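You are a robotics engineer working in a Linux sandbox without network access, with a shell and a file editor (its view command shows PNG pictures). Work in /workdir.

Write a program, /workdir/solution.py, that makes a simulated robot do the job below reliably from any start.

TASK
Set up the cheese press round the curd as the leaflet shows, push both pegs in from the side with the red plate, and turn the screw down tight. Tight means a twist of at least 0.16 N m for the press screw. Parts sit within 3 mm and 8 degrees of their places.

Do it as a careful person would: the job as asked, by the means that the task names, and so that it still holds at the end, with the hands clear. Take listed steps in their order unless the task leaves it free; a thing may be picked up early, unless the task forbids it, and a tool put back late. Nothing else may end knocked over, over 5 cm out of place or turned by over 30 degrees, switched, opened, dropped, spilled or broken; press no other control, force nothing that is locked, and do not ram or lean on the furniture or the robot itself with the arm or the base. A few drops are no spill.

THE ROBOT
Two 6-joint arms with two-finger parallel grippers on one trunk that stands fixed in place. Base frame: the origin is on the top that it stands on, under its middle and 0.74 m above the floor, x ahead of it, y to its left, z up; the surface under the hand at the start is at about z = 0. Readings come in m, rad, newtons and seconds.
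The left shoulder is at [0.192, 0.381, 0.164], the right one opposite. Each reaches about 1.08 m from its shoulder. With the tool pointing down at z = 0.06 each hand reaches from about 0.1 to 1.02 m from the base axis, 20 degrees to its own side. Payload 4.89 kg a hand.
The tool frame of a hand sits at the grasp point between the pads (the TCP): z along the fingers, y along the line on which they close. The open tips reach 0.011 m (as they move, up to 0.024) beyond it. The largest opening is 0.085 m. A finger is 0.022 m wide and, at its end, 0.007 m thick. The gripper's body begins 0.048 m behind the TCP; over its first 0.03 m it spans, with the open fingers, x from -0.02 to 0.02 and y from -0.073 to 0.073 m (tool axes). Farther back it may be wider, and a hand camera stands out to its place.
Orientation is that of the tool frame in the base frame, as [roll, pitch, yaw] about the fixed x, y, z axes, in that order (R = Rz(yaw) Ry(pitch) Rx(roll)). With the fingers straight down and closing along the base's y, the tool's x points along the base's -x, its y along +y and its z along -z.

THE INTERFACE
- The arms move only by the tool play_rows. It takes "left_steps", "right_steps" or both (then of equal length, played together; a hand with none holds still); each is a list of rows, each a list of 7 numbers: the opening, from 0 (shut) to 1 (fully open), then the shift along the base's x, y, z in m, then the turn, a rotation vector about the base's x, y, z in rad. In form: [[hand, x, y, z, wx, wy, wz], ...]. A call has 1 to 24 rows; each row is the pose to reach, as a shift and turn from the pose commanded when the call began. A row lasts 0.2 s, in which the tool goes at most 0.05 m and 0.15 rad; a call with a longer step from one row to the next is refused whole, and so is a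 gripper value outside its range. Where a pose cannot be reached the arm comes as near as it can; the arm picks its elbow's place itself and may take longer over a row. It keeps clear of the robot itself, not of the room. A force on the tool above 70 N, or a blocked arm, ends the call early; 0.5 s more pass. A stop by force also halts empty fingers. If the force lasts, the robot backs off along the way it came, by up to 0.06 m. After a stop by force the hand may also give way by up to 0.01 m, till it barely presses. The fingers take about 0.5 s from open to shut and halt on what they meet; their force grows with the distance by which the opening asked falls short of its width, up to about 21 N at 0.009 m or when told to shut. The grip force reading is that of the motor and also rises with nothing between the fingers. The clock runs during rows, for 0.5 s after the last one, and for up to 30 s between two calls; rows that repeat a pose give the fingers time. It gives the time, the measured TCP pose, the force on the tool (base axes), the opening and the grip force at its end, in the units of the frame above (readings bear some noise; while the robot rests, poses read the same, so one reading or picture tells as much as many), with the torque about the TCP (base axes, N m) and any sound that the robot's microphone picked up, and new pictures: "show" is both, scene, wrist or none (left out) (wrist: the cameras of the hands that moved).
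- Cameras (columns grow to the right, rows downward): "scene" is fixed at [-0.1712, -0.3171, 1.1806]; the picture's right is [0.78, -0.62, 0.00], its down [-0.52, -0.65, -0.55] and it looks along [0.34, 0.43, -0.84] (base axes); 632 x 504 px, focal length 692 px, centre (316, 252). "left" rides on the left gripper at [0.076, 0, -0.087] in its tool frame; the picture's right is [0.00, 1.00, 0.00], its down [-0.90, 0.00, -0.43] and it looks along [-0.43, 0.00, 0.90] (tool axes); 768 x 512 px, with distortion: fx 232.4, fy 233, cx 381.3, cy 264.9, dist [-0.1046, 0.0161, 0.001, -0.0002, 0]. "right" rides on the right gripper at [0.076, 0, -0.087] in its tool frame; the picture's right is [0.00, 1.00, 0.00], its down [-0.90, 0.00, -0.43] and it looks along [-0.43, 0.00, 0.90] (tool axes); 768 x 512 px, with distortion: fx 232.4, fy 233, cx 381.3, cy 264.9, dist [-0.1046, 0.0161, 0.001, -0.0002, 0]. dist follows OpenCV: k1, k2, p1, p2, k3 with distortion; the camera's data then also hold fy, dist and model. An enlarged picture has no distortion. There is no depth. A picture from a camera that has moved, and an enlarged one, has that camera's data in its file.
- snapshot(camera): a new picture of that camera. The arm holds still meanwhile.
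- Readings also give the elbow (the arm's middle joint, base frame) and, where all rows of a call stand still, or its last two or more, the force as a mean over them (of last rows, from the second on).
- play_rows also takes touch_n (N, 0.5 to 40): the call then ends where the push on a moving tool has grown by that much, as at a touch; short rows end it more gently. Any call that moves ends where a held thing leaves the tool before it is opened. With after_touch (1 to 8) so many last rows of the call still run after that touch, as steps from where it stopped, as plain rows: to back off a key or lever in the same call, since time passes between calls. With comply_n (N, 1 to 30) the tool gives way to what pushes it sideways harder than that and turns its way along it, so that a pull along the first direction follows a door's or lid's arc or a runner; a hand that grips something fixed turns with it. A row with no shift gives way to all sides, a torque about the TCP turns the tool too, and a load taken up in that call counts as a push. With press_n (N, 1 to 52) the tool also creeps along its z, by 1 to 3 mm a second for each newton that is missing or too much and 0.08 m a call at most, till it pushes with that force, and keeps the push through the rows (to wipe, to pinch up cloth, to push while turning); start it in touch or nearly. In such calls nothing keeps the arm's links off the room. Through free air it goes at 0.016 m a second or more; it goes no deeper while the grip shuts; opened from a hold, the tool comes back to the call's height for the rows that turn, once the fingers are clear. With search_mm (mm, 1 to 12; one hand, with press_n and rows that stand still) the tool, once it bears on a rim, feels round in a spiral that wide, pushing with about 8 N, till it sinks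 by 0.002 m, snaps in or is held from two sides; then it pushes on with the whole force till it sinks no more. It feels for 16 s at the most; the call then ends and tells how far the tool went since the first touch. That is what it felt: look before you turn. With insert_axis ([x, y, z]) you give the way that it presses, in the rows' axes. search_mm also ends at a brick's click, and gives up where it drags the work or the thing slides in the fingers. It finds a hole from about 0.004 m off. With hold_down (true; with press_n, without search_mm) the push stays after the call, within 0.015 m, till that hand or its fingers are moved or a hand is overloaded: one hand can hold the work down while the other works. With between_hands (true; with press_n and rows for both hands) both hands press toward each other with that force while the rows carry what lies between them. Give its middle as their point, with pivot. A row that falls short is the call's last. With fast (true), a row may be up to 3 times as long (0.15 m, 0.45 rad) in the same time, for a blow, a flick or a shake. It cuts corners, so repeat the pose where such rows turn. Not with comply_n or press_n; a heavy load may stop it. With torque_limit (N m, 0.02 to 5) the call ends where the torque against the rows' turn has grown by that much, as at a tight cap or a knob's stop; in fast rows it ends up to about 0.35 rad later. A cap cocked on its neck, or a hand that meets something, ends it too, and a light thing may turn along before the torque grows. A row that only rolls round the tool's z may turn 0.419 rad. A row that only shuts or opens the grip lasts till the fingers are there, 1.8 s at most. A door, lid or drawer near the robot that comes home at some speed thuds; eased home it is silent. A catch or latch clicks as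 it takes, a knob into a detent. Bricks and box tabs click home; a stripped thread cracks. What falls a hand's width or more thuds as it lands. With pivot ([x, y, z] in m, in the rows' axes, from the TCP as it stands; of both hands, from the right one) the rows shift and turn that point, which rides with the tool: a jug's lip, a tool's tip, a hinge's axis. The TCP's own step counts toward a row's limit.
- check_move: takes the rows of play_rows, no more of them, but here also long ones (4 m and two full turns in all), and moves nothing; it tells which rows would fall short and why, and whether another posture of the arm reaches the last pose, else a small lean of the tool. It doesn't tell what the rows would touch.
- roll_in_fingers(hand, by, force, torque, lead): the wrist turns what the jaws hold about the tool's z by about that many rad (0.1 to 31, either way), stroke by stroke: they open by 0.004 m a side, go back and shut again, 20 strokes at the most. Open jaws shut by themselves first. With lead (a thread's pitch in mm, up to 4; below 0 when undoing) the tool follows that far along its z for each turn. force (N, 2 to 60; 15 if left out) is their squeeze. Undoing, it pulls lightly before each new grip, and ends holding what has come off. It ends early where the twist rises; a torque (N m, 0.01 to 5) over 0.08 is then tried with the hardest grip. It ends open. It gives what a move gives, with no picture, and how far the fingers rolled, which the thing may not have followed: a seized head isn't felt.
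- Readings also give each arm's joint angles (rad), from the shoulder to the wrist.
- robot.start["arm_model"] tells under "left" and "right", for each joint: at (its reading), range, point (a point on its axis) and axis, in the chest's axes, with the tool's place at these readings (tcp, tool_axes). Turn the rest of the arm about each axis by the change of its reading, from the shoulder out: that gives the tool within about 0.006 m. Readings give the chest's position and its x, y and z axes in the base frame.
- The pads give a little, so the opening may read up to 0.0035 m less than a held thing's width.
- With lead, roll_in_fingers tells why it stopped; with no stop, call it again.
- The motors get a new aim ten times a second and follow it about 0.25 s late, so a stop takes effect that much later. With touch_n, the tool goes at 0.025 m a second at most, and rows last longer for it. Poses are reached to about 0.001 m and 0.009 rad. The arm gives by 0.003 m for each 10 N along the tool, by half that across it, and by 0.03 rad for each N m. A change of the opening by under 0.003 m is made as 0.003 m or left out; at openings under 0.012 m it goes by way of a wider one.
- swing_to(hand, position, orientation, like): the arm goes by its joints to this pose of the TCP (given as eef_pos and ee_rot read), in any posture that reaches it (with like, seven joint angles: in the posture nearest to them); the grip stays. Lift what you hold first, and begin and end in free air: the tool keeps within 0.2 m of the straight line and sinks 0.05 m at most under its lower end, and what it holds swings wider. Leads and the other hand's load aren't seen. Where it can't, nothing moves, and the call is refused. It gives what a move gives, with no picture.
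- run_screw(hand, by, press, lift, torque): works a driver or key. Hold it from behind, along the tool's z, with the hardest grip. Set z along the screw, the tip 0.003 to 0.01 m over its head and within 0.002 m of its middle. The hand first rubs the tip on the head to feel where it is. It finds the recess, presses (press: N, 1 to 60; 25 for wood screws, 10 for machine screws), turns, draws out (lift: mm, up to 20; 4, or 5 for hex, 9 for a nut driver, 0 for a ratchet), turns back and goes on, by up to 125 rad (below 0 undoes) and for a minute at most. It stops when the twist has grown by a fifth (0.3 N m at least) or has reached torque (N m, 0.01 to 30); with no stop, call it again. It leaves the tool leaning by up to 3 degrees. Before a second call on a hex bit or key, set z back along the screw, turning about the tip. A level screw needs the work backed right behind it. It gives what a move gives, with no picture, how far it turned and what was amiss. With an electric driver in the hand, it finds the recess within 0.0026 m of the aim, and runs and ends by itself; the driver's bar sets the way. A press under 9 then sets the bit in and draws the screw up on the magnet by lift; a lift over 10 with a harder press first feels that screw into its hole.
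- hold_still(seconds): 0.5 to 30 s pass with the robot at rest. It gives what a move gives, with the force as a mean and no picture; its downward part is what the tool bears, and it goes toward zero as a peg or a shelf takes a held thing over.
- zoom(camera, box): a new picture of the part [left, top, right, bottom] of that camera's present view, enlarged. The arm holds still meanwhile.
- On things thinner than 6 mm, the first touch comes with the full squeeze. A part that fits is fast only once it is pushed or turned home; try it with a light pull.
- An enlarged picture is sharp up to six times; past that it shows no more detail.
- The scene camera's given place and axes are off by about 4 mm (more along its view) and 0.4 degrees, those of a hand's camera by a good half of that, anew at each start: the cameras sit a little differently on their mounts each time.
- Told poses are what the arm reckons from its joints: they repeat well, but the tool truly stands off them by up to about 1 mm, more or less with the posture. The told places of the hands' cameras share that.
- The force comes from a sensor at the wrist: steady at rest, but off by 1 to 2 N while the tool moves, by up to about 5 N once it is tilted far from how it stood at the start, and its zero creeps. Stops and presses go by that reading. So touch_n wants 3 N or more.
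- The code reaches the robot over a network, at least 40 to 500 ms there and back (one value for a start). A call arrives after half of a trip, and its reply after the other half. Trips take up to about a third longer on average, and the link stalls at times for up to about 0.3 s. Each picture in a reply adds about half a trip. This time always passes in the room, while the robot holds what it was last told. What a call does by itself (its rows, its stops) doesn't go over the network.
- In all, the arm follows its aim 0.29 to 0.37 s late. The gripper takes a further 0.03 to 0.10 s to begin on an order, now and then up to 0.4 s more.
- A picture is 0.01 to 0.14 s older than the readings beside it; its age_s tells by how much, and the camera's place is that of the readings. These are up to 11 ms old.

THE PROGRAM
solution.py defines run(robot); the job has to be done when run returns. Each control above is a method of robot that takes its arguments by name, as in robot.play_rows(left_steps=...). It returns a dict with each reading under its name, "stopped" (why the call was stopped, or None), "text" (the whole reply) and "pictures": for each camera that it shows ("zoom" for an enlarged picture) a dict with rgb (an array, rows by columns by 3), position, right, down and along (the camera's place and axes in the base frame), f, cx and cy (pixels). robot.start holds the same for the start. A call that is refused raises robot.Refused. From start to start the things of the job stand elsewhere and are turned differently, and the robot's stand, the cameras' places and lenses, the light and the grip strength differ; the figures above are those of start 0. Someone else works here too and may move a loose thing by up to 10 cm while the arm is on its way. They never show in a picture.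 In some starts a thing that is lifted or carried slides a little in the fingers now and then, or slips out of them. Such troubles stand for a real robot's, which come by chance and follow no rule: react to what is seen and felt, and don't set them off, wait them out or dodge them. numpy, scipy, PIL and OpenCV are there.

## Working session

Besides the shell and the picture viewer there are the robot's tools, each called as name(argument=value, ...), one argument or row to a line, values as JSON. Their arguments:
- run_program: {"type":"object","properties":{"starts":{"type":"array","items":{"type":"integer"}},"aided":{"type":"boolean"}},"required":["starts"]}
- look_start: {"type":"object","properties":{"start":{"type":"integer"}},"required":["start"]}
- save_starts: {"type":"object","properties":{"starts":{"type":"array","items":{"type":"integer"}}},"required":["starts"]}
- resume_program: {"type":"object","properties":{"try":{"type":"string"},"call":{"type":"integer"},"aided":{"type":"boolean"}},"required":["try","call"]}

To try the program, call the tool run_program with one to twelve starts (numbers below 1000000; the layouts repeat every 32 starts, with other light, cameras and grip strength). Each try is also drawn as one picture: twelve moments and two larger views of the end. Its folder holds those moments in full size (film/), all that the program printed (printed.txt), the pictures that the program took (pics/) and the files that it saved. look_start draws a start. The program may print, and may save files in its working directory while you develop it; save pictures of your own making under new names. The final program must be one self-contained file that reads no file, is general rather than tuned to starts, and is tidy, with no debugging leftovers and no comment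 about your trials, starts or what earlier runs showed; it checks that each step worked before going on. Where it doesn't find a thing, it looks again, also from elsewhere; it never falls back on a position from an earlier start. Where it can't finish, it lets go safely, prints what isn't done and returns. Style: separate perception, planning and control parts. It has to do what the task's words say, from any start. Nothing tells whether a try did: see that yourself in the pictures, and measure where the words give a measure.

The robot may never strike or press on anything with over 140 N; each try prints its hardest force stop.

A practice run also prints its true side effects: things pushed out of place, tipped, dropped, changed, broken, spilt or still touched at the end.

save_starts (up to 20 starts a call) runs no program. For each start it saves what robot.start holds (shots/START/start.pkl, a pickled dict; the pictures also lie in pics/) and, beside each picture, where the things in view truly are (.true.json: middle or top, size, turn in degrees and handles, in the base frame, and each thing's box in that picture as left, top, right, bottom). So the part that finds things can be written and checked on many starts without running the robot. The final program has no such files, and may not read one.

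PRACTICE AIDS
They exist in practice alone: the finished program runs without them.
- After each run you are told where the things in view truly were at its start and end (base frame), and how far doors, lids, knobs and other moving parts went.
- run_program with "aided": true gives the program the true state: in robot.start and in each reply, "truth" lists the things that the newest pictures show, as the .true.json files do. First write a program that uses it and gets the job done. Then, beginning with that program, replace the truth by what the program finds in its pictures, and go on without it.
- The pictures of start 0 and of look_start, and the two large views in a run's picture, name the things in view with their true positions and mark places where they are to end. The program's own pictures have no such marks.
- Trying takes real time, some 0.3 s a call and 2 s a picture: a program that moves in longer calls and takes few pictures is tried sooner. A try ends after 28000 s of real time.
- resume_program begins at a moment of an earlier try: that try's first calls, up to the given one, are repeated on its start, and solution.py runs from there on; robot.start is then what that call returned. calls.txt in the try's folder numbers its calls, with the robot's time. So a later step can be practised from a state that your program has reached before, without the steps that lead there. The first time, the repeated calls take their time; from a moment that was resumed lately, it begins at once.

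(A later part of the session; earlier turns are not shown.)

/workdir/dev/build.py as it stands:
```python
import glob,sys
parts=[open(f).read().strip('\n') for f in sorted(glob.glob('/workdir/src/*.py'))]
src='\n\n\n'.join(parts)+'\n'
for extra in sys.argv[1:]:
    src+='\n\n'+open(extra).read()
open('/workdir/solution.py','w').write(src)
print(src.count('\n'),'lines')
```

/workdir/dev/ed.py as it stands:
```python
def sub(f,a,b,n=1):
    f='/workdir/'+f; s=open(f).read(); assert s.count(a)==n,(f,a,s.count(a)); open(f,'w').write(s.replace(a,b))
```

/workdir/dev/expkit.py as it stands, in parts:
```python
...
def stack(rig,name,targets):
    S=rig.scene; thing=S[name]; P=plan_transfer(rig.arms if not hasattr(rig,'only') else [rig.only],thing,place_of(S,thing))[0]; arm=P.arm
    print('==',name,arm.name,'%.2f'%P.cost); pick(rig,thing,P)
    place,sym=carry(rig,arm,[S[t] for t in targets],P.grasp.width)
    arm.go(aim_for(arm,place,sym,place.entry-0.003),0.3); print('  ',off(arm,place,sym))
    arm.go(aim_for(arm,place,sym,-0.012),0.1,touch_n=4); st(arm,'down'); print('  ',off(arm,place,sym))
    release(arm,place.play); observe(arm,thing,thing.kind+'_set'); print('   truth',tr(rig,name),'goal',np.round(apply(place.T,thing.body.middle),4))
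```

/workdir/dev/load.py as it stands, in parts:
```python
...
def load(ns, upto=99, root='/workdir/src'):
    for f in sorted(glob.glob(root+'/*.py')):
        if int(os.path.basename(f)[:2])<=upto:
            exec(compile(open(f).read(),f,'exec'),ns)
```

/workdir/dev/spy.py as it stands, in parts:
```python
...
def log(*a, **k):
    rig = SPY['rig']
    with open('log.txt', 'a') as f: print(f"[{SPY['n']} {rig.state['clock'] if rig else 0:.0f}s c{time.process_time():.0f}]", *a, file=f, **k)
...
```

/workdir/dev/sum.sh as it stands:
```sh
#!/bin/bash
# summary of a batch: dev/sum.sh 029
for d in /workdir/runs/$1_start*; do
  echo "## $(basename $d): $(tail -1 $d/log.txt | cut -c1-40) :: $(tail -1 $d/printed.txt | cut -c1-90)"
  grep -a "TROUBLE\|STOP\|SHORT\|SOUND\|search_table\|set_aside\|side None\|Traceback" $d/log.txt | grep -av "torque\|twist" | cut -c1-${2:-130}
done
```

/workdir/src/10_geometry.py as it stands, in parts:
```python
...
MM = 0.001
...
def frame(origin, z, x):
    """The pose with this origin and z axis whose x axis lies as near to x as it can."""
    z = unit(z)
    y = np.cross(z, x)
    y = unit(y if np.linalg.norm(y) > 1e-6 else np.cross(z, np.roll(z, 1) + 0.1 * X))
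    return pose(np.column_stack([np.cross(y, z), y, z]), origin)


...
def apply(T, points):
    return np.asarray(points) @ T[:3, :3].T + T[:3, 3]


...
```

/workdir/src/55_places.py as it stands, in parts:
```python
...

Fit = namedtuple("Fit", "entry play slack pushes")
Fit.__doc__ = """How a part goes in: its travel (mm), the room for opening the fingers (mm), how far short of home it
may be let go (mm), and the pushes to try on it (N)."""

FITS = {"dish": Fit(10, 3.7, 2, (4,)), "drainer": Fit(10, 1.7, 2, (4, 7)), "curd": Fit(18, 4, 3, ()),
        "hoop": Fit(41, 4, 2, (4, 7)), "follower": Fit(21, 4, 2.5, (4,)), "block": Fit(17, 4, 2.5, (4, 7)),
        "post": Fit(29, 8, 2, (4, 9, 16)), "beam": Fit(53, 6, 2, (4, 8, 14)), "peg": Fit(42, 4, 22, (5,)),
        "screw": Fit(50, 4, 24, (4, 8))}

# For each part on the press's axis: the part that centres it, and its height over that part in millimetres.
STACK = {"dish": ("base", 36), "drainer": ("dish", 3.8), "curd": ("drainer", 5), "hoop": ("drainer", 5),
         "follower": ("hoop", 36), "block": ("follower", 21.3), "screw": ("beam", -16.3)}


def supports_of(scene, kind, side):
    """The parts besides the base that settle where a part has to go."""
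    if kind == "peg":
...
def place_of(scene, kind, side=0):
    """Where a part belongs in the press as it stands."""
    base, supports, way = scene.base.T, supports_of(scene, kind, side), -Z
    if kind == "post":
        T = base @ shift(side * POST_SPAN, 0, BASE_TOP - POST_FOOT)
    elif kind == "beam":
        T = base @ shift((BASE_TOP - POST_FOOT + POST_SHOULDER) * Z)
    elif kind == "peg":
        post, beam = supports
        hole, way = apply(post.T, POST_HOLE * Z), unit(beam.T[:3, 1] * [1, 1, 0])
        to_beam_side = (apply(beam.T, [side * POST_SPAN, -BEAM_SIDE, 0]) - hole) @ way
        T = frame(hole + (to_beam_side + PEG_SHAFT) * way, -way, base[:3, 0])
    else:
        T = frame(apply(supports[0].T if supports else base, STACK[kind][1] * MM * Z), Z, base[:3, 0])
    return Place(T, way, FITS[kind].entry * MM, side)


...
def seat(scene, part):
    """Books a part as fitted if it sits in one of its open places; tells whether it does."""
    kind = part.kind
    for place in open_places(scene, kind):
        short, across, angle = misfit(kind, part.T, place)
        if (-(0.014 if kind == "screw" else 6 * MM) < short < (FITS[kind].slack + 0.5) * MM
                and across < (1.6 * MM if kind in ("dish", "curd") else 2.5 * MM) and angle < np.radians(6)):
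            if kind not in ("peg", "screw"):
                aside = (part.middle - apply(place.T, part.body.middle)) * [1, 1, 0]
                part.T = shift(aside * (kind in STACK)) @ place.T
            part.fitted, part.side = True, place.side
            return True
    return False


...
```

run_program(
  starts=[96,97,99,100,101,104,107,108],
  aided=true,
)

```text
start 96: the program ran to its end; ended at 1525 s after 681 calls; force stops 0; side effects: none; picture: runs/040_start96/film.png
truly, at the start (base frame, m): cheese press base middle [0.361, 0.31, 0.021], turned -93.0 degrees; press post middle [0.243, 0.046, 0.096], turned -158.0 degrees; locking peg middle [0.264, 0.142, 0.006], turned 11.0 degrees; press post middle [0.145, 0.092, 0.096], turned -155.0 degrees; locking peg middle [0.14, -0.036, 0.006], turned 98.0 degrees; whey dish middle [0.188, 0.529, 0.012], turned 19.0 degrees; drainer middle [0.226, 0.714, 0.009], turned 7.0 degrees; round curd middle [0.515, 0.611, 0.018], turned -93.0 degrees; mould hoop middle [0.42, 0.503, 0.026], turned 135.0 degrees; follower middle [0.118, 0.295, 0.017], turned 111.0 degrees; pressure block middle [0.095, 0.189, 0.013], turned -154.0 degrees; cross beam middle [0.249, 0.319, 0.015], turned -90.0 degrees; press screw middle [0.516, 0.08, 0.016], turned 165.0 degrees; post holder middle [0.445, 0.06, 0.017], turned -90.0 degrees; gingerbread man middle [0.46, -0.145, 0.045], turned -90.0 degrees; yellow lollipop middle [0.355, -0.157, 0.037], turned -90.0 degrees
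truly, at the end (base frame, m): cheese press base middle [0.361, 0.31, 0.021], turned -93.0 degrees; press post middle [0.356, 0.222, 0.107], turned 87.0 degrees; locking peg middle [0.351, 0.222, 0.182], turned -93.0 degrees; press post middle [0.366, 0.398, 0.107], turned -93.0 degrees; locking peg middle [0.362, 0.397, 0.182], turned 86.0 degrees; whey dish middle [0.36, 0.31, 0.048], turned -42.0 degrees; drainer middle [0.36, 0.309, 0.049], turned -71.0 degrees; round curd middle [0.361, 0.309, 0.063], turned -82.0 degrees; mould hoop middle [0.361, 0.309, 0.071], turned 102.0 degrees; follower middle [0.361, 0.309, 0.097], turned 138.0 degrees; pressure block middle [0.361, 0.309, 0.115], turned -172.0 degrees; cross beam middle [0.361, 0.31, 0.169], turned -93.0 degrees; press screw middle [0.361, 0.31, 0.173], turned 169.0 degrees; curd saucer middle [0.41, 0.635, 0.004], turned -90.0 degrees; garden board middle [0.38, -0.515, 0.011], turned -90.0 degrees; leaflet middle [0.618, -0.515, 0.133], turned -90.0 degrees
trouble: the dish slipped out of the left hand
trouble: the curd slipped out of the left hand
trouble: the post slipped out of the left hand
trouble: the peg slipped out of the left hand
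the press is set up, pegged and tight

start 97: the program ran to its end; ended at 1379 s after 578 calls; force stops 0; side effects: none; picture: runs/040_start97/film.png
truly, at the start (base frame, m): cheese press base middle [0.376, 0.031, 0.021], turned 15.0 degrees; press post middle [0.315, -0.121, 0.096], turned -19.0 degrees; locking peg middle [0.396, -0.112, 0.006], turned -137.0 degrees; press post middle [0.265, -0.248, 0.096], turned -39.0 degrees; locking peg middle [0.534, -0.378, 0.006], turned -99.0 degrees; whey dish middle [0.235, 0.225, 0.012], turned -92.0 degrees; drainer middle [0.222, 0.345, 0.009], turned 94.0 degrees; round curd middle [0.31, 0.348, 0.018], turned -177.0 degrees; mould hoop middle [0.383, 0.192, 0.026], turned -150.0 degrees; follower middle [0.119, -0.179, 0.017], turned -117.0 degrees; pressure block middle [0.185, -0.372, 0.013], turned -91.0 degrees; cross beam middle [0.164, 0.021, 0.015], turned -106.0 degrees; press screw middle [0.359, -0.301, 0.016], turned 150.0 degrees; gingerbread man middle [0.46, -0.445, 0.045], turned -90.0 degrees; leaflet middle [0.629, 0.058, 0.133], turned -90.0 degrees; door gable middle [0.475, -0.575, 0.059], turned -90.0 degrees
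truly, at the end (base frame, m): cheese press base middle [0.376, 0.031, 0.021], turned 15.0 degrees; press post middle [0.291, 0.008, 0.107], turned 15.0 degrees; locking peg middle [0.463, 0.05, 0.182], turned 15.0 degrees; press post middle [0.461, 0.054, 0.107], turned 15.0 degrees; locking peg middle [0.292, 0.003, 0.182], turned 16.0 degrees; whey dish middle [0.377, 0.03, 0.048], turned -92.0 degrees; drainer middle [0.376, 0.03, 0.049], turned 50.0 degrees; round curd middle [0.376, 0.031, 0.063], turned 139.0 degrees; mould hoop middle [0.377, 0.03, 0.071], turned -165.0 degrees; follower middle [0.377, 0.031, 0.097], turned -87.0 degrees; pressure block middle [0.377, 0.031, 0.115], turned -34.0 degrees; cross beam middle [0.376, 0.031, 0.169], turned 15.0 degrees; press screw middle [0.376, 0.031, 0.173], turned -172.0 degrees; door gable middle [0.475, -0.575, 0.059], turned -90.0 degrees; side wall middle [0.375, -0.575, 0.038], turned -90.0 degrees; garden board middle [0.38, -0.815, 0.011], turned -90.0 degrees
trouble: the post slipped out of the right hand
trouble: the peg slipped out of the left hand
trouble: the peg does not seem to sit right
the press is set up, pegged and tight

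start 99: the program ran to its end; ended at 1558 s after 641 calls; force stops 0; side effects: none; picture: runs/040_start99/film.png
truly, at the start (base frame, m): cheese press base middle [0.362, 0.306, 0.021], turned -88.0 degrees; press post middle [0.083, -0.067, 0.096], turned -154.0 degrees; locking peg middle [0.556, -0.041, 0.006], turned -53.0 degrees; press post middle [0.477, 0.369, 0.096], turned -69.0 degrees; locking peg middle [0.214, 0.15, 0.006], turned -59.0 degrees; whey dish middle [0.262, 0.543, 0.012], turned -87.0 degrees; drainer middle [0.144, 0.682, 0.009], turned -149.0 degrees; round curd middle [0.315, 0.67, 0.018], turned -103.0 degrees; mould hoop middle [0.392, 0.51, 0.026], turned 113.0 degrees; follower middle [0.155, 0.266, 0.017], turned 77.0 degrees; pressure block middle [0.332, 0.085, 0.013], turned -179.0 degrees; cross beam middle [0.239, 0.333, 0.015], turned -86.0 degrees; press screw middle [0.248, 0.065, 0.016], turned -95.0 degrees; post holder middle [0.445, 0.06, 0.017], turned -90.0 degrees; gingerbread man middle [0.46, -0.145, 0.045], turned -90.0 degrees; yellow lollipop middle [0.355, -0.157, 0.037], turned -90.0 degrees
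truly, at the end (base frame, m): cheese press base middle [0.362, 0.306, 0.021], turned -88.0 degrees; press post middle [0.365, 0.217, 0.107], turned -88.0 degrees; locking peg middle [0.355, 0.393, 0.182], turned -89.0 degrees; press post middle [0.358, 0.393, 0.107], turned 93.0 degrees; locking peg middle [0.361, 0.217, 0.182], turned -87.0 degrees; whey dish middle [0.362, 0.306, 0.048], turned -144.0 degrees; drainer middle [0.363, 0.306, 0.049], turned 108.0 degrees; round curd middle [0.364, 0.306, 0.063], turned -161.0 degrees; mould hoop middle [0.364, 0.306, 0.071], turned 51.0 degrees; follower middle [0.365, 0.306, 0.097], turned 109.0 degrees; pressure block middle [0.365, 0.306, 0.115], turned -147.0 degrees; cross beam middle [0.362, 0.306, 0.169], turned -88.0 degrees; press screw middle [0.362, 0.306, 0.173], turned 22.0 degrees; curd saucer middle [0.41, 0.635, 0.004], turned -90.0 degrees; leaflet middle [0.618, -0.515, 0.133], turned -90.0 degrees; garden board middle [0.38, -0.515, 0.011], turned -90.0 degrees
trouble: the hoop slipped out of the left hand
trouble: the peg slipped out of the left hand
trouble: no way was found to take the peg
trouble: no way was found to take the peg
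trouble: the screw does not seem to sit right
the press is set up, pegged and tight

start 100: the program ran to its end; ended at 1547 s after 621 calls; force stops 0; side effects: none; picture: runs/040_start100/film.png
truly, at the start (base frame, m): cheese press base middle [0.352, 0.019, 0.021], turned -98.0 degrees; press post middle [0.104, -0.24, 0.014], turned -154.0 degrees; locking peg middle [0.068, -0.113, 0.006], turned -75.0 degrees; press post middle [0.592, -0.245, 0.096], turned 164.0 degrees; locking peg middle [0.562, -0.31, 0.006], turned -15.0 degrees; whey dish middle [0.093, 0.2, 0.012], turned 116.0 degrees; drainer middle [0.255, 0.383, 0.009], turned 35.0 degrees; round curd middle [0.245, 0.264, 0.018], turned 140.0 degrees; mould hoop middle [0.113, -0.032, 0.026], turned 129.0 degrees; follower middle [0.291, -0.169, 0.017], turned 112.0 degrees; pressure block middle [0.267, -0.253, 0.013], turned 43.0 degrees; cross beam middle [0.23, 0.015, 0.015], turned -90.0 degrees; press screw middle [0.355, -0.372, 0.016], turned -162.0 degrees; leaflet middle [0.599, 0.082, 0.133], turned -84.0 degrees; post holder middle [0.445, -0.24, 0.017], turned -90.0 degrees; gingerbread man middle [0.46, -0.445, 0.045], turned -90.0 degrees
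truly, at the end (base frame, m): cheese press base middle [0.352, 0.019, 0.021], turned -98.0 degrees; press post middle [0.365, 0.106, 0.107], turned 81.0 degrees; locking peg middle [0.335, -0.068, 0.182], turned -98.0 degrees; press post middle [0.339, -0.069, 0.107], turned -99.0 degrees; locking peg middle [0.36, 0.106, 0.182], turned -97.0 degrees; whey dish middle [0.353, 0.018, 0.048], turned 139.0 degrees; drainer middle [0.353, 0.018, 0.049], turned -16.0 degrees; mould hoop middle [0.353, 0.018, 0.071], turned 150.0 degrees; follower middle [0.353, 0.019, 0.097], turned 133.0 degrees; pressure block middle [0.353, 0.019, 0.115], turned 79.0 degrees; cross beam middle [0.352, 0.019, 0.169], turned -98.0 degrees; press screw middle [0.352, 0.019, 0.173], turned -121.0 degrees; door gable middle [0.475, -0.575, 0.059], turned -90.0 degrees; side wall middle [0.375, -0.575, 0.038], turned -90.0 degrees; garden board middle [0.38, -0.815, 0.011], turned -90.0 degrees; leaflet middle [0.618, -0.815, 0.133], turned -90.0 degrees
trouble: the drainer is not where it was seen
trouble: the screw slipped out of the right hand
the press is set up, pegged and tight

start 101: the program ran to its end; ended at 1604 s after 668 calls; force stops 0; side effects: none; picture: runs/040_start101/film.png
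truly, at the start (base frame, m): cheese press base middle [0.414, -0.1, 0.021], turned -76.0 degrees; press post middle [0.27, -0.286, 0.096], turned -3.0 degrees; locking peg middle [0.35, -0.289, 0.006], turned -54.0 degrees; press post middle [0.296, -0.365, 0.096], turned 148.0 degrees; locking peg middle [0.131, -0.315, 0.01], turned -118.0 degrees; whey dish middle [0.2, 0.11, 0.012], turned 130.0 degrees; drainer middle [0.116, 0.274, 0.009], turned 72.0 degrees; round curd middle [0.316, 0.297, 0.018], turned -81.0 degrees; mould hoop middle [0.437, 0.11, 0.026], turned -111.0 degrees; follower middle [0.253, -0.193, 0.017], turned 13.0 degrees; pressure block middle [0.567, -0.377, 0.013], turned -171.0 degrees; cross beam middle [0.118, -0.111, 0.015], turned 100.0 degrees; press screw middle [0.568, -0.478, 0.016], turned -170.0 degrees; leaflet middle [0.619, -0.045, 0.133], turned -90.0 degrees; yellow lollipop middle [0.355, -0.557, 0.037], turned -90.0 degrees; gingerbread man middle [0.46, -0.545, 0.045], turned -90.0 degrees
truly, at the end (base frame, m): cheese press base middle [0.414, -0.1, 0.021], turned -76.0 degrees; press post middle [0.393, -0.014, 0.107], turned 104.0 degrees; locking peg middle [0.432, -0.186, 0.182], turned -73.0 degrees; press post middle [0.436, -0.185, 0.107], turned -76.0 degrees; locking peg middle [0.388, -0.015, 0.182], turned -74.0 degrees; whey dish middle [0.415, -0.1, 0.048], turned 144.0 degrees; drainer middle [0.414, -0.099, 0.049], turned -16.0 degrees; round curd middle [0.414, -0.1, 0.063], turned -127.0 degrees; mould hoop middle [0.414, -0.099, 0.071], turned -127.0 degrees; follower middle [0.414, -0.1, 0.097], turned 12.0 degrees; pressure block middle [0.414, -0.1, 0.115], turned -127.0 degrees; cross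 beam middle [0.414, -0.099, 0.169], turned 104.0 degrees; press screw middle [0.414, -0.099, 0.173], turned -166.0 degrees; door gable middle [0.475, -0.675, 0.059], turned -90.0 degrees; side wall middle [0.375, -0.675, 0.038], turned -90.0 degrees; yellow lollipop middle [0.355, -0.557, 0.037], turned -90.0 degrees
truly, parts that move: hall door turns from 0 (shut) to 100 (open) degrees: 69 at the start, 69 to 69 on the way, 69 at the end
trouble: the left arm could not go all the way
trouble: the left arm could not go all the way
trouble: the left arm could not go all the way
trouble: the left arm could not go all the way
trouble: the left arm could not go all the way
trouble: the peg does not seem to sit right
the press is set up, pegged and tight

start 104: the program ran to its end; ended at 1661 s after 771 calls; force stops 0; side effects: none; picture: runs/040_start104/film.png
truly, at the start (base frame, m): cheese press base middle [0.345, -0.071, 0.021], turned -88.0 degrees; press post middle [0.328, -0.471, 0.096], turned 142.0 degrees; locking peg middle [0.215, -0.218, 0.006], turned 2.0 degrees; press post middle [0.397, -0.467, 0.096], turned 11.0 degrees; locking peg middle [0.352, -0.393, 0.006], turned -64.0 degrees; whey dish middle [0.256, 0.198, 0.012], turned 44.0 degrees; drainer middle [0.122, -0.066, 0.009], turned 84.0 degrees; round curd middle [0.564, 0.254, 0.018], turned 53.0 degrees; mould hoop middle [0.312, 0.377, 0.026], turned -74.0 degrees; follower middle [0.133, -0.181, 0.017], turned -95.0 degrees; pressure block middle [0.231, -0.295, 0.013], turned 77.0 degrees; cross beam middle [0.236, -0.012, 0.015], turned -90.0 degrees; press screw middle [0.582, -0.382, 0.016], turned 144.0 degrees; leaflet middle [0.599, -0.077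, 0.133], turned -89.0 degrees; yellow lollipop middle [0.355, -0.557, 0.037], turned -90.0 degrees; red lollipop middle [0.27, -0.533, 0.037], turned -90.0 degrees
truly, at the end (base frame, m): cheese press base middle [0.345, -0.071, 0.021], turned -88.0 degrees; press post middle [0.348, -0.159, 0.107], turned -89.0 degrees; locking peg middle [0.344, -0.158, 0.182], turned -89.0 degrees; press post middle [0.343, 0.018, 0.107], turned 92.0 degrees; locking peg middle [0.338, 0.018, 0.182], turned -87.0 degrees; whey dish middle [0.345, -0.07, 0.048], turned 15.0 degrees; drainer middle [0.346, -0.07, 0.049], turned 101.0 degrees; round curd middle [0.346, -0.07, 0.063], turned 3.0 degrees; mould hoop middle [0.346, -0.069, 0.071], turned -147.0 degrees; follower middle [0.346, -0.07, 0.097], turned -110.0 degrees; pressure block middle [0.346, -0.071, 0.115], turned 74.0 degrees; cross beam middle [0.345, -0.07, 0.169], turned -88.0 degrees; press screw middle [0.345, -0.07, 0.173], turned 3.0 degrees; door gable middle [0.475, -0.675, 0.059], turned -90.0 degrees; side wall middle [0.375, -0.675, 0.038], turned -90.0 degrees; yellow lollipop middle [0.355, -0.557, 0.037], turned -90.0 degrees
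truly, parts that move: hall door turns from 0 (shut) to 100 (open) degrees: 69 at the start, 69 to 69 on the way, 69 at the end
trouble: the curd slipped out of the left hand
trouble: the block slipped out of the right hand
trouble: the peg slipped out of the right hand
trouble: the peg slipped out of the left hand
trouble: the screw slipped out of the right hand
the press is set up, pegged and tight

start 107: the program ran to its end; ended at 1470 s after 672 calls; force stops 0; side effects: none; picture: runs/040_start107/film.png
truly, at the start (base frame, m): cheese press base middle [0.379, 0.006, 0.021], turned -87.0 degrees; press post middle [0.597, -0.195, 0.096], turned 55.0 degrees; locking peg middle [0.334, -0.168, 0.006], turned 30.0 degrees; press post middle [0.518, -0.251, 0.096], turned -2.0 degrees; locking peg middle [0.172, -0.354, 0.006], turned 21.0 degrees; whey dish middle [0.228, 0.267, 0.012], turned 82.0 degrees; drainer middle [0.209, 0.448, 0.009], turned 161.0 degrees; round curd middle [0.368, 0.247, 0.018], turned 173.0 degrees; mould hoop middle [0.454, 0.202, 0.026], turned -12.0 degrees; follower middle [0.117, -0.114, 0.017], turned -76.0 degrees; pressure block middle [0.347, -0.267, 0.013], turned 120.0 degrees; cross beam middle [0.234, 0.016, 0.015], turned -70.0 degrees; press screw middle [0.245, -0.252, 0.016], turned 168.0 degrees; leaflet middle [0.619, 0.055, 0.133], turned -90.0 degrees; gingerbread man middle [0.46, -0.445, 0.045], turned -90.0 degrees; post holder middle [0.445, -0.24, 0.017], turned -90.0 degrees
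truly, at the end (base frame, m): cheese press base middle [0.379, 0.006, 0.021], turned -87.0 degrees; press post middle [0.374, 0.094, 0.107], turned 93.0 degrees; locking peg middle [0.379, -0.083, 0.182], turned -85.0 degrees; press post middle [0.383, -0.083, 0.107], turned 93.0 degrees; locking peg middle [0.369, 0.093, 0.182], turned 95.0 degrees; whey dish middle [0.379, 0.006, 0.048], turned 55.0 degrees; drainer middle [0.379, 0.006, 0.049], turned 89.0 degrees; round curd middle [0.379, 0.005, 0.063], turned 144.0 degrees; mould hoop middle [0.38, 0.006, 0.071], turned -41.0 degrees; follower middle [0.38, 0.007, 0.097], turned -42.0 degrees; pressure block middle [0.381, 0.007, 0.115], turned 153.0 degrees; cross beam middle [0.379, 0.005, 0.169], turned -87.0 degrees; press screw middle [0.379, 0.005, 0.173], turned 158.0 degrees; door gable middle [0.475, -0.575, 0.059], turned -90.0 degrees; side wall middle [0.375, -0.575, 0.038], turned -90.0 degrees; garden board middle [0.38, -0.815, 0.011], turned -90.0 degrees
trouble: the dish slipped out of the left hand
trouble: the post slipped out of the right hand
trouble: the left arm could not go all the way
trouble: the peg slipped out of the right hand
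the press is set up, pegged and tight

start 108: the program ran to its end; ended at 1493 s after 637 calls; force stops 0; side effects: none; picture: runs/040_start108/film.png
truly, at the start (base frame, m): cheese press base middle [0.382, -0.046, 0.021], turned -98.0 degrees; press post middle [0.088, -0.11, 0.096], turned 8.0 degrees; locking peg middle [0.54, -0.316, 0.006], turned 103.0 degrees; press post middle [0.23, -0.175, 0.015], turned 51.0 degrees; locking peg middle [0.24, -0.125, 0.007], turned -179.0 degrees; whey dish middle [0.263, 0.215, 0.012], turned -84.0 degrees; drainer middle [0.28, 0.389, 0.009], turned -116.0 degrees; round curd middle [0.458, 0.225, 0.018], turned -69.0 degrees; mould hoop middle [0.426, 0.131, 0.026], turned -4.0 degrees; follower middle [0.045, -0.297, 0.017], turned -3.0 degrees; pressure block middle [0.235, -0.037, 0.013], turned 119.0 degrees; cross beam middle [0.162, 0.096, 0.015], turned -92.0 degrees; press screw middle [0.165, -0.184, 0.016], turned 5.0 degrees; gingerbread man middle [0.46, -0.495, 0.045], turned -90.0 degrees; yellow lollipop middle [0.355, -0.507, 0.037], turned -90.0 degrees; post holder middle [0.376, -0.288, 0.017], turned -103.0 degrees
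truly, at the end (base frame, m): cheese press base middle [0.382, -0.046, 0.021], turned -98.0 degrees; press post middle [0.37, -0.133, 0.107], turned 82.0 degrees; locking peg middle [0.366, -0.133, 0.182], turned 82.0 degrees; press post middle [0.395, 0.041, 0.107], turned -98.0 degrees; locking peg middle [0.389, 0.042, 0.182], turned -98.0 degrees; whey dish middle [0.383, -0.047, 0.048], turned -92.0 degrees; drainer middle [0.383, -0.046, 0.049], turned 176.0 degrees; round curd middle [0.383, -0.046, 0.063], turned -107.0 degrees; mould hoop middle [0.383, -0.046, 0.071], turned -11.0 degrees; follower middle [0.383, -0.045, 0.097], turned -41.0 degrees; pressure block middle [0.384, -0.045, 0.115], turned 111.0 degrees; cross beam middle [0.382, -0.046, 0.169], turned -98.0 degrees; press screw middle [0.382, -0.046, 0.173], turned 46.0 degrees; door gable middle [0.475, -0.625, 0.059], turned -90.0 degrees; side wall middle [0.375, -0.625, 0.038], turned -90.0 degrees; wall rack middle [0.425, -0.625, 0.009], turned -90.0 degrees
trouble: the peg slipped out of the right hand
trouble: the screw would not go into its place
the press is set up, pegged and tight
```

```bash
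cd /workdir; dev/sum.sh 040 120; cat > /tmp/t4.py <<'E'
import pickle,glob,sys,numpy as np
for d in sorted(sum([glob.glob(f'/workdir/runs/{b}_*') for b in sys.argv[1:]],[])):
    last={}
    with open(d+'/looks.pkl','rb') as f:
        while True:
            try: l=pickle.load(f)
            except EOFError: break
            for t in l['truth']: last[t['name']]=t
    b=last['cheese press base']; c=np.array(b['centre'])
    print(d[-12:],*[f"{n.split()[-1]} {np.round((np.array(last[n]['centre'])-c)[:2]*1000).astype(int)}" for n in ('whey dish','drainer','round curd','mould hoop','follower','pressure block','press screw')])
print(b)
E
python /tmp/t4.py 038 039 040; ls runs/040_start99
```

```text
## 040_start100: [621 1547s c243] END :: the press is set up, pegged and tight
[99 271s c88] TROUBLE the drainer is not where it was seen
[376 827s c162]   SOUND thud
[376 833s c162]   STOP (made) drop of screw at [ 0.357 -0.057  0.288]
[377 835s c162] TROUBLE the screw slipped out of the right hand
## 040_start101: [668 1604s c356] END :: the press is set up, pegged and tight
[354 730s c165]   SHORT [-23.5  11.9  28.7] [1.57 0.71 1.71 2.83 2.22 0.95]
[355 731s c165] TROUBLE the left arm could not go all the way
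[364 761s c181]   SHORT [-11.7   6.1  32.7] [1.45 0.64 1.6  2.47 1.9  0.94]
[365 762s c181] TROUBLE the left arm could not go all the way
[374 810s c211]   SHORT [-13.1   6.9  34.2] [ 1.46  0.64  1.61  2.48  1.91 -2.21]
[375 811s c211] TROUBLE the left arm could not go all the way
[384 861s c242]   SHORT [-19.1  10.1  23.7] [1.56 0.72 1.7  2.83 2.22 0.95]
[385 862s c242] TROUBLE the left arm could not go all the way
[393 902s c271]   SHORT [-11.3   5.5  29.7] [1.45 0.64 1.6  2.48 1.9  0.93]
[394 902s c271] TROUBLE the left arm could not go all the way
[395 907s c300] == peg peg left cost 12.58 g3.29 w8/15 tilt 44 side None at [ 0.13  -0.314  0.011] park -2.1
[457 1047s c315] TROUBLE the peg does not seem to sit right
## 040_start104: [771 1661s c375] END :: the press is set up, pegged and tight
[168 371s c154]   SOUND thud
[168 376s c154]   STOP (made) drop of curd at [0.556 0.222 0.277]
[169 377s c154] TROUBLE the curd slipped out of the left hand
[190 437s c172]   STOP play_rows stopped in row 3 (left hand): the held thing left the tool; the commanded pose is now t
[270 564s c183]   STOP (made) drop of block at [ 0.347 -0.071  0.152]
[271 566s c183] TROUBLE the block slipped out of the right hand
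[416 820s c230]   SOUND thud
[416 825s c230]   STOP (made) drop of peg at [ 0.38  -0.194  0.261]
[417 826s c230] TROUBLE the peg slipped out of the right hand
[443 886s c239]   SOUND thud
[443 891s c239]   STOP (made) drop of peg at [ 0.281 -0.195  0.225]
[444 893s c239] TROUBLE the peg slipped out of the left hand
[492 997s c255] == screw screw right cost 3.29 g1.00 w12/30 tilt 14 side None at [ 0.583 -0.383  0.016] park -1.0
[543 1088s c281]   SOUND thud
[543 1096s c281]   STOP (made) drop of screw at [ 0.344 -0.072  0.232]
[544 1097s c281] TROUBLE the screw slipped out of the right hand
[556 1128s c322] == screw screw right cost 6.64 g2.30 w12/19 tilt 60 side None at [ 0.456 -0.095  0.046] park -1.0
## 040_start107: [672 1470s c253] END :: the press is set up, pegged and tight
[78 201s c68]   STOP play_rows stopped in row 4 (left hand): the held thing left the tool; the commanded pose is now the
[79 204s c68] TROUBLE the dish slipped out of the left hand
[286 567s c139]   STOP (made) drop of post at [0.375 0.094 0.156]
[287 569s c139] TROUBLE the post slipped out of the right hand
[368 757s c172]   SHORT [-4.  11.8 25. ] [1.26 0.65 1.58 2.69 1.6  0.04]
[369 758s c172] TROUBLE the left arm could not go all the way
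[370 762s c184] == peg peg right cost 8.05 g2.79 w8/26 tilt 51 side None at [ 0.172 -0.355  0.006] park -1.0
[408 842s c194]   STOP play_rows stopped in row 8 (right hand): the held thing left the tool; the commanded pose is now 
[408 842s c194]   SOUND thud
[409 846s c194] TROUBLE the peg slipped out of the right hand
## 040_start108: [637 1492s c206] END :: the press is set up, pegged and tight
[345 754s c128]   SOUND thud
[345 757s c128]   STOP (made) drop of peg at [ 0.325 -0.127  0.183]
[346 759s c128] TROUBLE the peg slipped out of the right hand
[455 962s c169] TROUBLE the screw would not go into its place
[455 962s c169] -- set_aside 
## 040_start96: [681 1524s c255] END :: the press is set up, pegged and tight
[91 218s c62]   STOP (made) drop of dish at [0.361 0.31  0.078]
[92 220s c62] TROUBLE the dish slipped out of the left hand
[164 377s c109]   STOP (made) drop of curd at [0.408 0.355 0.116]
[165 379s c109] TROUBLE the curd slipped out of the left hand
[323 682s c173]   STOP play_rows stopped in row 4 (left hand): the held thing left the tool; the commanded pose is now t
[324 685s c173] TROUBLE the post slipped out of the left hand
[438 925s c200]   SOUND thud
[438 928s c200]   STOP (made) drop of peg at [0.231 0.031 0.266]
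[439 930s c200] TROUBLE the peg slipped out of the left hand
## 040_start97: [578 1379s c187] END :: the press is set up, pegged and tight
[254 546s c118]   SOUND thud
[254 550s c118]   STOP (made) drop of post at [ 0.377 -0.15   0.195]
[255 551s c118] TROUBLE the post slipped out of the right hand
[362 775s c139]   STOP (made) drop of peg at [ 0.443 -0.078  0.092]
[363 776s c139] TROUBLE the peg slipped out of the left hand
[412 907s c154] TROUBLE the peg does not seem to sit right
## 040_start99: [641 1558s c303] END :: the press is set up, pegged and tight
[159 369s c79]   STOP (made) drop of hoop at [0.363 0.306 0.176]
[160 372s c79] TROUBLE the hoop slipped out of the left hand
[172 405s c123] == curd hoop left cost 5.99 g0.00 w67/85 tilt 26 side None at [0.369 0.312 0.09 ] park -1.0
[397 847s c175]   SOUND thud
[397 854s c175]   STOP (made) drop of peg at [0.448 0.333 0.269]
[398 855s c175] TROUBLE the peg slipped out of the left hand
[410 892s c215] TROUBLE no way was found to take the peg
[422 956s c251] TROUBLE no way was found to take the peg
[434 1020s c271] == peg peg left cost 6.11 g2.44 w8/26 tilt 31 side None at [0.457 0.356 0.006] park -1.0
[510 1180s c287] TROUBLE the screw does not seem to sit right
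/038_start32 dish [0 0] drainer [ 0 -1] curd [0 0] hoop [ 1 -1] follower [ 1 -1] block [ 1 -1] screw [ 0 -1]
/038_start33 dish [ 1 -1] drainer [ 1 -1] curd [ 1 -1] hoop [1 0] follower [1 0] block [2 1] screw [1 0]
/038_start35 dish [ 0 -1] drainer [ 1 -1] curd [1 0] hoop [1 0] follower [ 2 -1] block [ 2 -1] screw [-1  0]
/038_start39 dish [1 0] drainer [2 0] curd [3 0] hoop [ 2 -1] follower [ 2 -1] block [ 2 -1] screw [1 0]
/038_start40 dish [1 0] drainer [1 1] curd [1 1] hoop [1 0] follower [1 0] block [0 0] screw [0 0]
/038_start43 dish [ 0 -1] drainer [ 0 -1] curd [ 0 -1] hoop [1 0] follower [1 0] block [1 0] screw [0 0]
/038_start46 dish [1 0] drainer [1 0] curd [2 0] hoop [1 0] follower [1 0] block [0 0] screw [0 0]
/038_start48 dish [0 0] drainer [ 0 -1] curd [ 1 -1] hoop [ 1 -1] follower [1 0] block [ 1 -1] screw [ 0 -1]
/039_start64 dish [0 0] drainer [0 1] curd [-2  1] hoop [0 0] follower [0 0] block [0 0] screw [ 155 -230]
/039_start66 dish [0 0] drainer [ 0 -1] curd [ 0 -1] hoop [ 0 -1] follower [ 0 -1] block [ 0 -1] screw [0 0]
/039_start67 dish [ 0 -1] drainer [-1  0] curd [-5  5] hoop [ 30 204] follower [-207  -40] block [ -30 -221] screw [-114 -241]
/039_start71 dish [0 0] drainer [0 0] curd [ 0 -1] hoop [0 0] follower [0 0] block [1 0] screw [0 0]
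/039_start75 dish [ 0 -1] drainer [ 0 -1] curd [0 0] hoop [ 0 -1] follower [-262 -120] block [ -32 -273] screw [-134 -258]
/039_start78 dish [0 0] drainer [0 0] curd [1 0] hoop [0 0] follower [-1  0] block [-1  0] screw [0 0]
040_start100 dish [ 1 -1] drainer [ 1 -1] curd [ 1 -1] hoop [ 1 -1] follower [1 0] block [1 0] screw [0 0]
040_start101 dish [1 0] drainer [0 1] curd [0 0] hoop [0 1] follower [0 0] block [0 0] screw [0 1]
040_start104 dish [0 1] drainer [1 1] curd [1 1] hoop [1 2] follower [1 1] block [1 0] screw [0 1]
040_start107 dish [0 0] drainer [0 0] curd [ 0 -1] hoop [1 0] follower [1 1] block [2 1] screw [ 0 -1]
040_start108 dish [ 1 -1] drainer [1 0] curd [1 0] hoop [1 0] follower [1 1] block [2 1] screw [0 0]
/040_start96 dish [-1  0] drainer [-1 -1] curd [ 0 -1] hoop [ 0 -1] follower [ 0 -1] block [ 0 -1] screw [0 0]
/040_start97 dish [ 1 -1] drainer [ 0 -1] curd [0 0] hoop [ 1 -1] follower [1 0] block [1 0] screw [0 0]
/040_start99 dish [0 0] drainer [1 0] curd [2 0] hoop [2 0] follower [3 0] block [3 0] screw [0 0]
{'name': 'cheese press base', 'centre': [0.362, 0.306, 0.021], 'size': [0.236, 0.136, 0.041], 'yaw': -88.0, 'tilt': 0, 'foot_top_z': [0.0, 0.041]}
calls.txt
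ck0075.pkl
ck0098.pkl
ck0123.pkl
ck0147.pkl
ck0160.pkl
ck0196.pkl
ck0219.pkl
ck0242.pkl
ck0267.pkl
ck0290.pkl
ck0314.pkl
ck0337.pkl
ck0361.pkl
ck0385.pkl
ck0398.pkl
ck0410.pkl
ck0422.pkl
ck0457.pkl
ck0482.pkl
ck0510.pkl
ck0523.pkl
ck0628.pkl
film
film.png
log.txt
looks.pkl
pics
printed.txt
solution.py
```

```bash
cd /workdir; sl(){ awk -F'[][ ]' -v a=$2 -v b=$3 '$2>=a && $2<=b' runs/$1/log.txt | cut -c1-125; }; sl 040_start108 405 500 | grep -av "refit beam\|refit base" | head -70; echo; sl 040_start97 398 430 | grep -av "refit beam\|refit base"; echo; sl 040_start101 445 475| grep -av "refit beam\|refit base"
```

```text
[405 886s c148]     go touch 4 -> True off[ 0.   0.3 50.6] F[ 1.4  2.3 -0.3] gap 47.4
[406 888s c148]     go touch 8 -> True off[-0.1  0.2 50.7] F[1.3 2.  0.6] gap 47.4
[406 888s c148]   pushed screw [43.7  0.2  5.7]
[410 892s c149]     look covers 0.90 f194
[411 892s c151]     held screw 0.79 d[ 0.9 -0.7  0.5] r[  2. -12. -26.] e[ 0.7  0.4 -0.9]
[414 897s c151]     look covers 0.90 f194
[415 897s c152]     held screw 0.77 d[ 0.7 -0.7  0.3] r[-252.   19.  -93.] e[ 1.4  0.3 -0.2]
[417 903s c153]     go touch 4 -> True off[-0.2  0.3 50.7] F[ 1.6  2.1 -0.3] gap 46.6
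[418 905s c153]     go touch 8 -> True off[-0.5 -0.  50.7] F[ 1.3  2.3 -0.3] gap 46.6
[418 905s c153]   pushed screw [43.7  0.4  4.9]
[422 909s c153]     look covers 0.90 f194
[423 909s c155]     held screw 0.80 d[ 1.2 -0.8  0.4] r[  0. -23. -26.] e[ 1.6  0.3 -1.3]
[426 915s c156]     look covers 0.92 f194
[427 915s c157]     held screw 0.77 d[ 0.9 -0.7  0.2] r[-251.   17.  -95.] e[ 1.9  0.7 -0.6]
[429 921s c158]     go touch 4 -> True off[-0.3 -0.2 50.7] F[2.1 2.3 0.1] gap 46.6
[430 923s c158]     go touch 8 -> True off[-0.4 -0.4 50.7] F[1.3 2.1 0.1] gap 46.6
[430 923s c158]   pushed screw [43.7  0.2  5.9]
[434 927s c158]     look covers 0.90 f194
[435 927s c160]     held screw 0.79 d[ 0.9 -0.6  0. ] r[-1011.    13.  -294.] e[ 1.   0.9 -1.3]
[438 932s c160]     look covers 0.90 f194
[439 932s c163]     held screw 0.77 d[ 0.7 -0.6 -0.4] r[-253.   37.  -89.] e[ 0.6  0.4 -0.6]
[441 940s c163]     go touch 4 -> True off[-0.3 -0.2 50.7] F[ 0.9  2.1 -0.5] gap 46.2
[442 941s c163]     go touch 8 -> True off[-0.3 -0.3 50.3] F[1.5 1.6 0.5] gap 45.5
[442 941s c163]   pushed screw [43.4  1.   2.1]
[446 945s c163]     look covers 0.90 f194
[447 945s c166]     held screw 0.81 d[ 0.6  0.  -0.3] r[-250.   24.  -77.] e[ 2.2  0.7 -0.9]
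[450 951s c166]     look covers 0.90 f194
[451 951s c168]     held screw 0.80 d[ 0.7  0.1 -0.2] r[-250.    8.  -78.] e[ 2.7  0.5 -1.1]
[453 958s c169]     go touch 4 -> True off[ 0.1  0.  50.2] F[0.8 2.  0. ] gap 45.5
[454 960s c169]     go touch 8 -> True off[-0.2 -0.2 50.2] F[0.8 1.8 0.2] gap 45.5
[454 960s c169]   pushed screw [43.3  0.9  8.9]
[455 962s c169] TROUBLE the screw would not go into its place
[455 962s c169] -- set_aside 
[458 972s c169]     go touch 4 -> True off[ 0.2  0.2 23.2] F[-0.1  0.5  1.1] gap 45.5
[461 978s c169] -- look_again [ 0.2   -0.     0.019]
[469 991s c174] -- look_again [ 0.383 -0.046  0.139]
[482 1035s c181] == screw screw left cost 0.92 g0.00 w52/70 tilt 33 side 0 at [0.208 0.004 0.015] park -1.0
[488 1060s c181]     refit screw 0.90 v1 d[ 0.2 -0.2  1.6] r5 e[0.4 0.4 0.8]
[490 1062s c182]     refit screw 0.90 v1 d[-0.1 -0.  -0.3] r6 e[0.3 0.4 0.5]
[492 1068s c182]     go touch 5 -> False off[-0.  -0.2  0. ] F[ 0.3 -0.6  0. ] gap 69.9
[493 1069s c182]     grip gap 50.0 f32.7
[496 1073s c182]     held screw 0.89 d[ 0.1 -0.3  1.1] r[  3.   3. -12.] e[0.3 0.1 0. ]
[499 1080s c183]     look covers 0.94 f287
[500 1080s c184]     held screw 0.95 d[-0.  -0.3  1.3] r[ 5.  5. -7.] e[ 0.2  0.2 -0.3]

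[399 880s c149]     held peg 0.95 d[-0.7  0.3  0.2] r[ 0. -8. -8.] e[ 0.9  0.5 -1.6]
[402 886s c150]     held peg 0.94 d[-1.1  0.3  1.3] r[-0.  3. -5.] e[ 0.5  0.3 -1.8]
[403 886s c153]     relocate_press True
[403 886s c153]     refit post 0.87 v2 d[-1.  -0.1 -0. ] r6 e[ 0.1 -0.1  0.2]
[406 892s c153]     held peg 0.92 d[-0.8  0.4  0.8] r[-1.  5.  1.] e[ 0.1 -0.1 -0.5]
[406 892s c153]     refit post 0.78 v2 d[ 0.5 -0.8 -0. ] r6 e[ 0.6 -0.9  0.2]
[408 901s c153]     go touch 5 -> False off[ 0.4 -0.1 -0.4] F[ 0.4 -0.3  0.1] gap 15.7
[408 901s c153]   pushed peg [-1.   0.4  7.9]
[412 907s c154]     refit peg 0.93 v1 d[ 0.1 -0.4 -2.6] r7 e[ 0.5 -0.  -2.2]
[412 907s c154]   seat peg False [-0.6  2.9  2.2]
[412 907s c154] TROUBLE the peg does not seem to sit right
[412 907s c154] -- look_again [0.462 0.051 0.18 ]
[424 940s c157]   seat peg True [0.2 0.9 7.8]
[424 940s c163] == screw screw right cost 4.06 g0.70 w52/59 tilt 21 side 0 at [ 0.359 -0.302  0.015] park -1.0
[428 959s c163]     refit screw 0.82 v1 d[-0.6  0.   1.6] r30 e[-0.9 -0.6  0.3]
[430 962s c163]     refit screw 0.81 v1 d[-0.1  0.3  0.3] r10 e[-1.  -0.4  0.6]

[447 1028s c311]     held peg 0.95 d[-1.  -0.3  1.2] r[-0. -2.  8.] e[ 0.3  0.5 -1.6]
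[448 1028s c314]     relocate_press True
[448 1028s c314]     refit post 0.89 v2 d[ 1.4  0.  -0. ] r6 e[-0.2 -0.2  0.7]
[451 1034s c315]     held peg 0.96 d[-0.8 -0.3  1. ] r[-0. -1.  7.] e[ 0.2  0.2 -1.4]
[451 1034s c315]     refit post 0.61 v2 d[-0.8  0.1 -0. ] r61 e[-1.  -0.1  1. ]
[453 1041s c315]     go touch 5 -> False off[-0.7  0.2 -0.5] F[-1.6  0.7 -2.5] gap 15.8
[453 1041s c315]   pushed peg [-0.3  0.6  1. ]
[457 1047s c315]     refit peg 0.92 v1 d[-1.9 -0.6 -2.2] r1 e[-0.  -0.1 -1.2]
[457 1047s c315]   seat peg False [1.6 2.7 0.9]
[457 1047s c315] TROUBLE the peg does not seem to sit right
[457 1047s c315] -- look_again [ 0.387 -0.016  0.181]
[470 1083s c319]   seat peg True [ 2.2  1.5 13.3]
[470 1083s c319] -- push_home 
[471 1088s c320]     grip gap 0.0 f24.8
[475 1100s c320]     go touch 4 -> False off[ 0.3  0.1 -0. ] F[0.1 0.9 0.4] gap 0.0
```

```bash
cd /workdir; python - <<'E'
exec(open('/workdir/dev/ed.py').read())
sub('src/55_places.py','''        T = frame(apply(supports[0].T if supports else base, STACK[kind][1] * MM * Z), Z, base[:3, 0])
''','''        centre = apply(supports[0].T if supports else base, STACK[kind][1] * MM * Z)
        inward = (base[:3, 3] - centre) * [1, 1, 0] * (kind != "screw")
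        T = frame(centre + inward * min(0.5, INWARD / (np.linalg.norm(inward) + 1e-9)), Z, base[:3, 0])
''')
sub('src/55_places.py','''         "follower": ("hoop", 36), "block": ("follower", 21.3), "screw": ("beam", -16.3)}
''','''         "follower": ("hoop", 36), "block": ("follower", 21.3), "screw": ("beam", -16.3)}

# So much of a part's play is used to bring it nearer to the base's axis, lest small offsets add up in the stack.
INWARD = 0.5 * MM
''')
sub('src/55_places.py','''Fit = namedtuple("Fit", "entry play slack pushes")
Fit.__doc__ = """How a part goes in: its travel (mm), the room for opening the fingers (mm), how far short of home it
may be let go (mm), and the pushes to try on it (N)."""

FITS = {"dish": Fit(10, 3.7, 2, (4,)), "drainer": Fit(10, 1.7, 2, (4, 7)), "curd": Fit(18, 4, 3, ()),
        "hoop": Fit(41, 4, 2, (4, 7)), "follower": Fit(21, 4, 2.5, (4,)), "block": Fit(17, 4, 2.5, (4, 7)),
        "post": Fit(29, 8, 2, (4, 9, 16)), "beam": Fit(53, 6, 2, (4, 8, 14)), "peg": Fit(42, 4, 22, (5,)),
        "screw": Fit(50, 4, 24, (4, 8))}
''','''Fit = namedtuple("Fit", "entry play slack across pushes")
Fit.__doc__ = """How a part goes in, in millimetres: its travel, the room for opening the fingers, how far short of home it
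may be let go and how far to the side it may then seem to sit; and the pushes to try on it, in newtons."""

FITS = {"dish": Fit(10, 3.7, 2, 1.6, (4,)), "drainer": Fit(10, 1.7, 2, 2.5, (4, 7)), "curd": Fit(18, 4, 3, 1.6, ()),
        "hoop": Fit(41, 4, 2, 2.5, (4, 7)), "follower": Fit(21, 4, 2.5, 2.5, (4,)), "block": Fit(17, 4, 2.5, 2.5, (4, 7)),
        "post": Fit(29, 8, 2, 2.5, (4, 9, 16)), "beam": Fit(53, 6, 2, 2.5, (4, 8, 14)), "peg": Fit(42, 4, 22, 3.5, (5,)),
        "screw": Fit(50, 4, 24, 4, (4, 8))}
''')
sub('src/55_places.py','''                and across < (1.6 * MM if kind in ("dish", "curd") else 2.5 * MM) and angle < np.radians(6)):''','''                and across < FITS[kind].across * MM and angle < np.radians(6)):''')
E
cat > dev/twice.py <<'E'
# ---- development only: tightens a second time, to see whether the twist has held
_tighten1 = tighten
def tighten(rig):
    _tighten1(rig); log('  STOP (again)'); _tighten1(rig)
E
python dev/build.py dev/spy.py dev/drop.py dev/twice.py; sl(){ awk -F'[][ ]' -v a=$2 -v b=$3 '$2>=a && $2<=b' runs/$1/log.txt | cut -c1-125; }; sl 040_start99 398 436 | head -50
```

```text
3137 lines
[398 855s c175]     grip gap 0.0 f22.4
[398 855s c175] TROUBLE the peg slipped out of the left hand
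[398 855s c176] -- look_again [0.448 0.333 0.269]
[410 892s c182] |     found | peg 0.96 [0.46 0.36]
[410 892s c199] == peg None
[410 892s c215] == peg None
[410 892s c215] TROUBLE no way was found to take the peg
[410 892s c215] -- look_again [0.457 0.356 0.007]
[422 956s c235] == peg None
[422 956s c251] == peg None
[422 956s c251] TROUBLE no way was found to take the peg
[422 956s c251] -- look_again [0.457 0.356 0.007]
[434 1020s c271] == peg peg left cost 6.11 g2.44 w8/26 tilt 31 side None at [0.457 0.356 0.006] park -1.0
```

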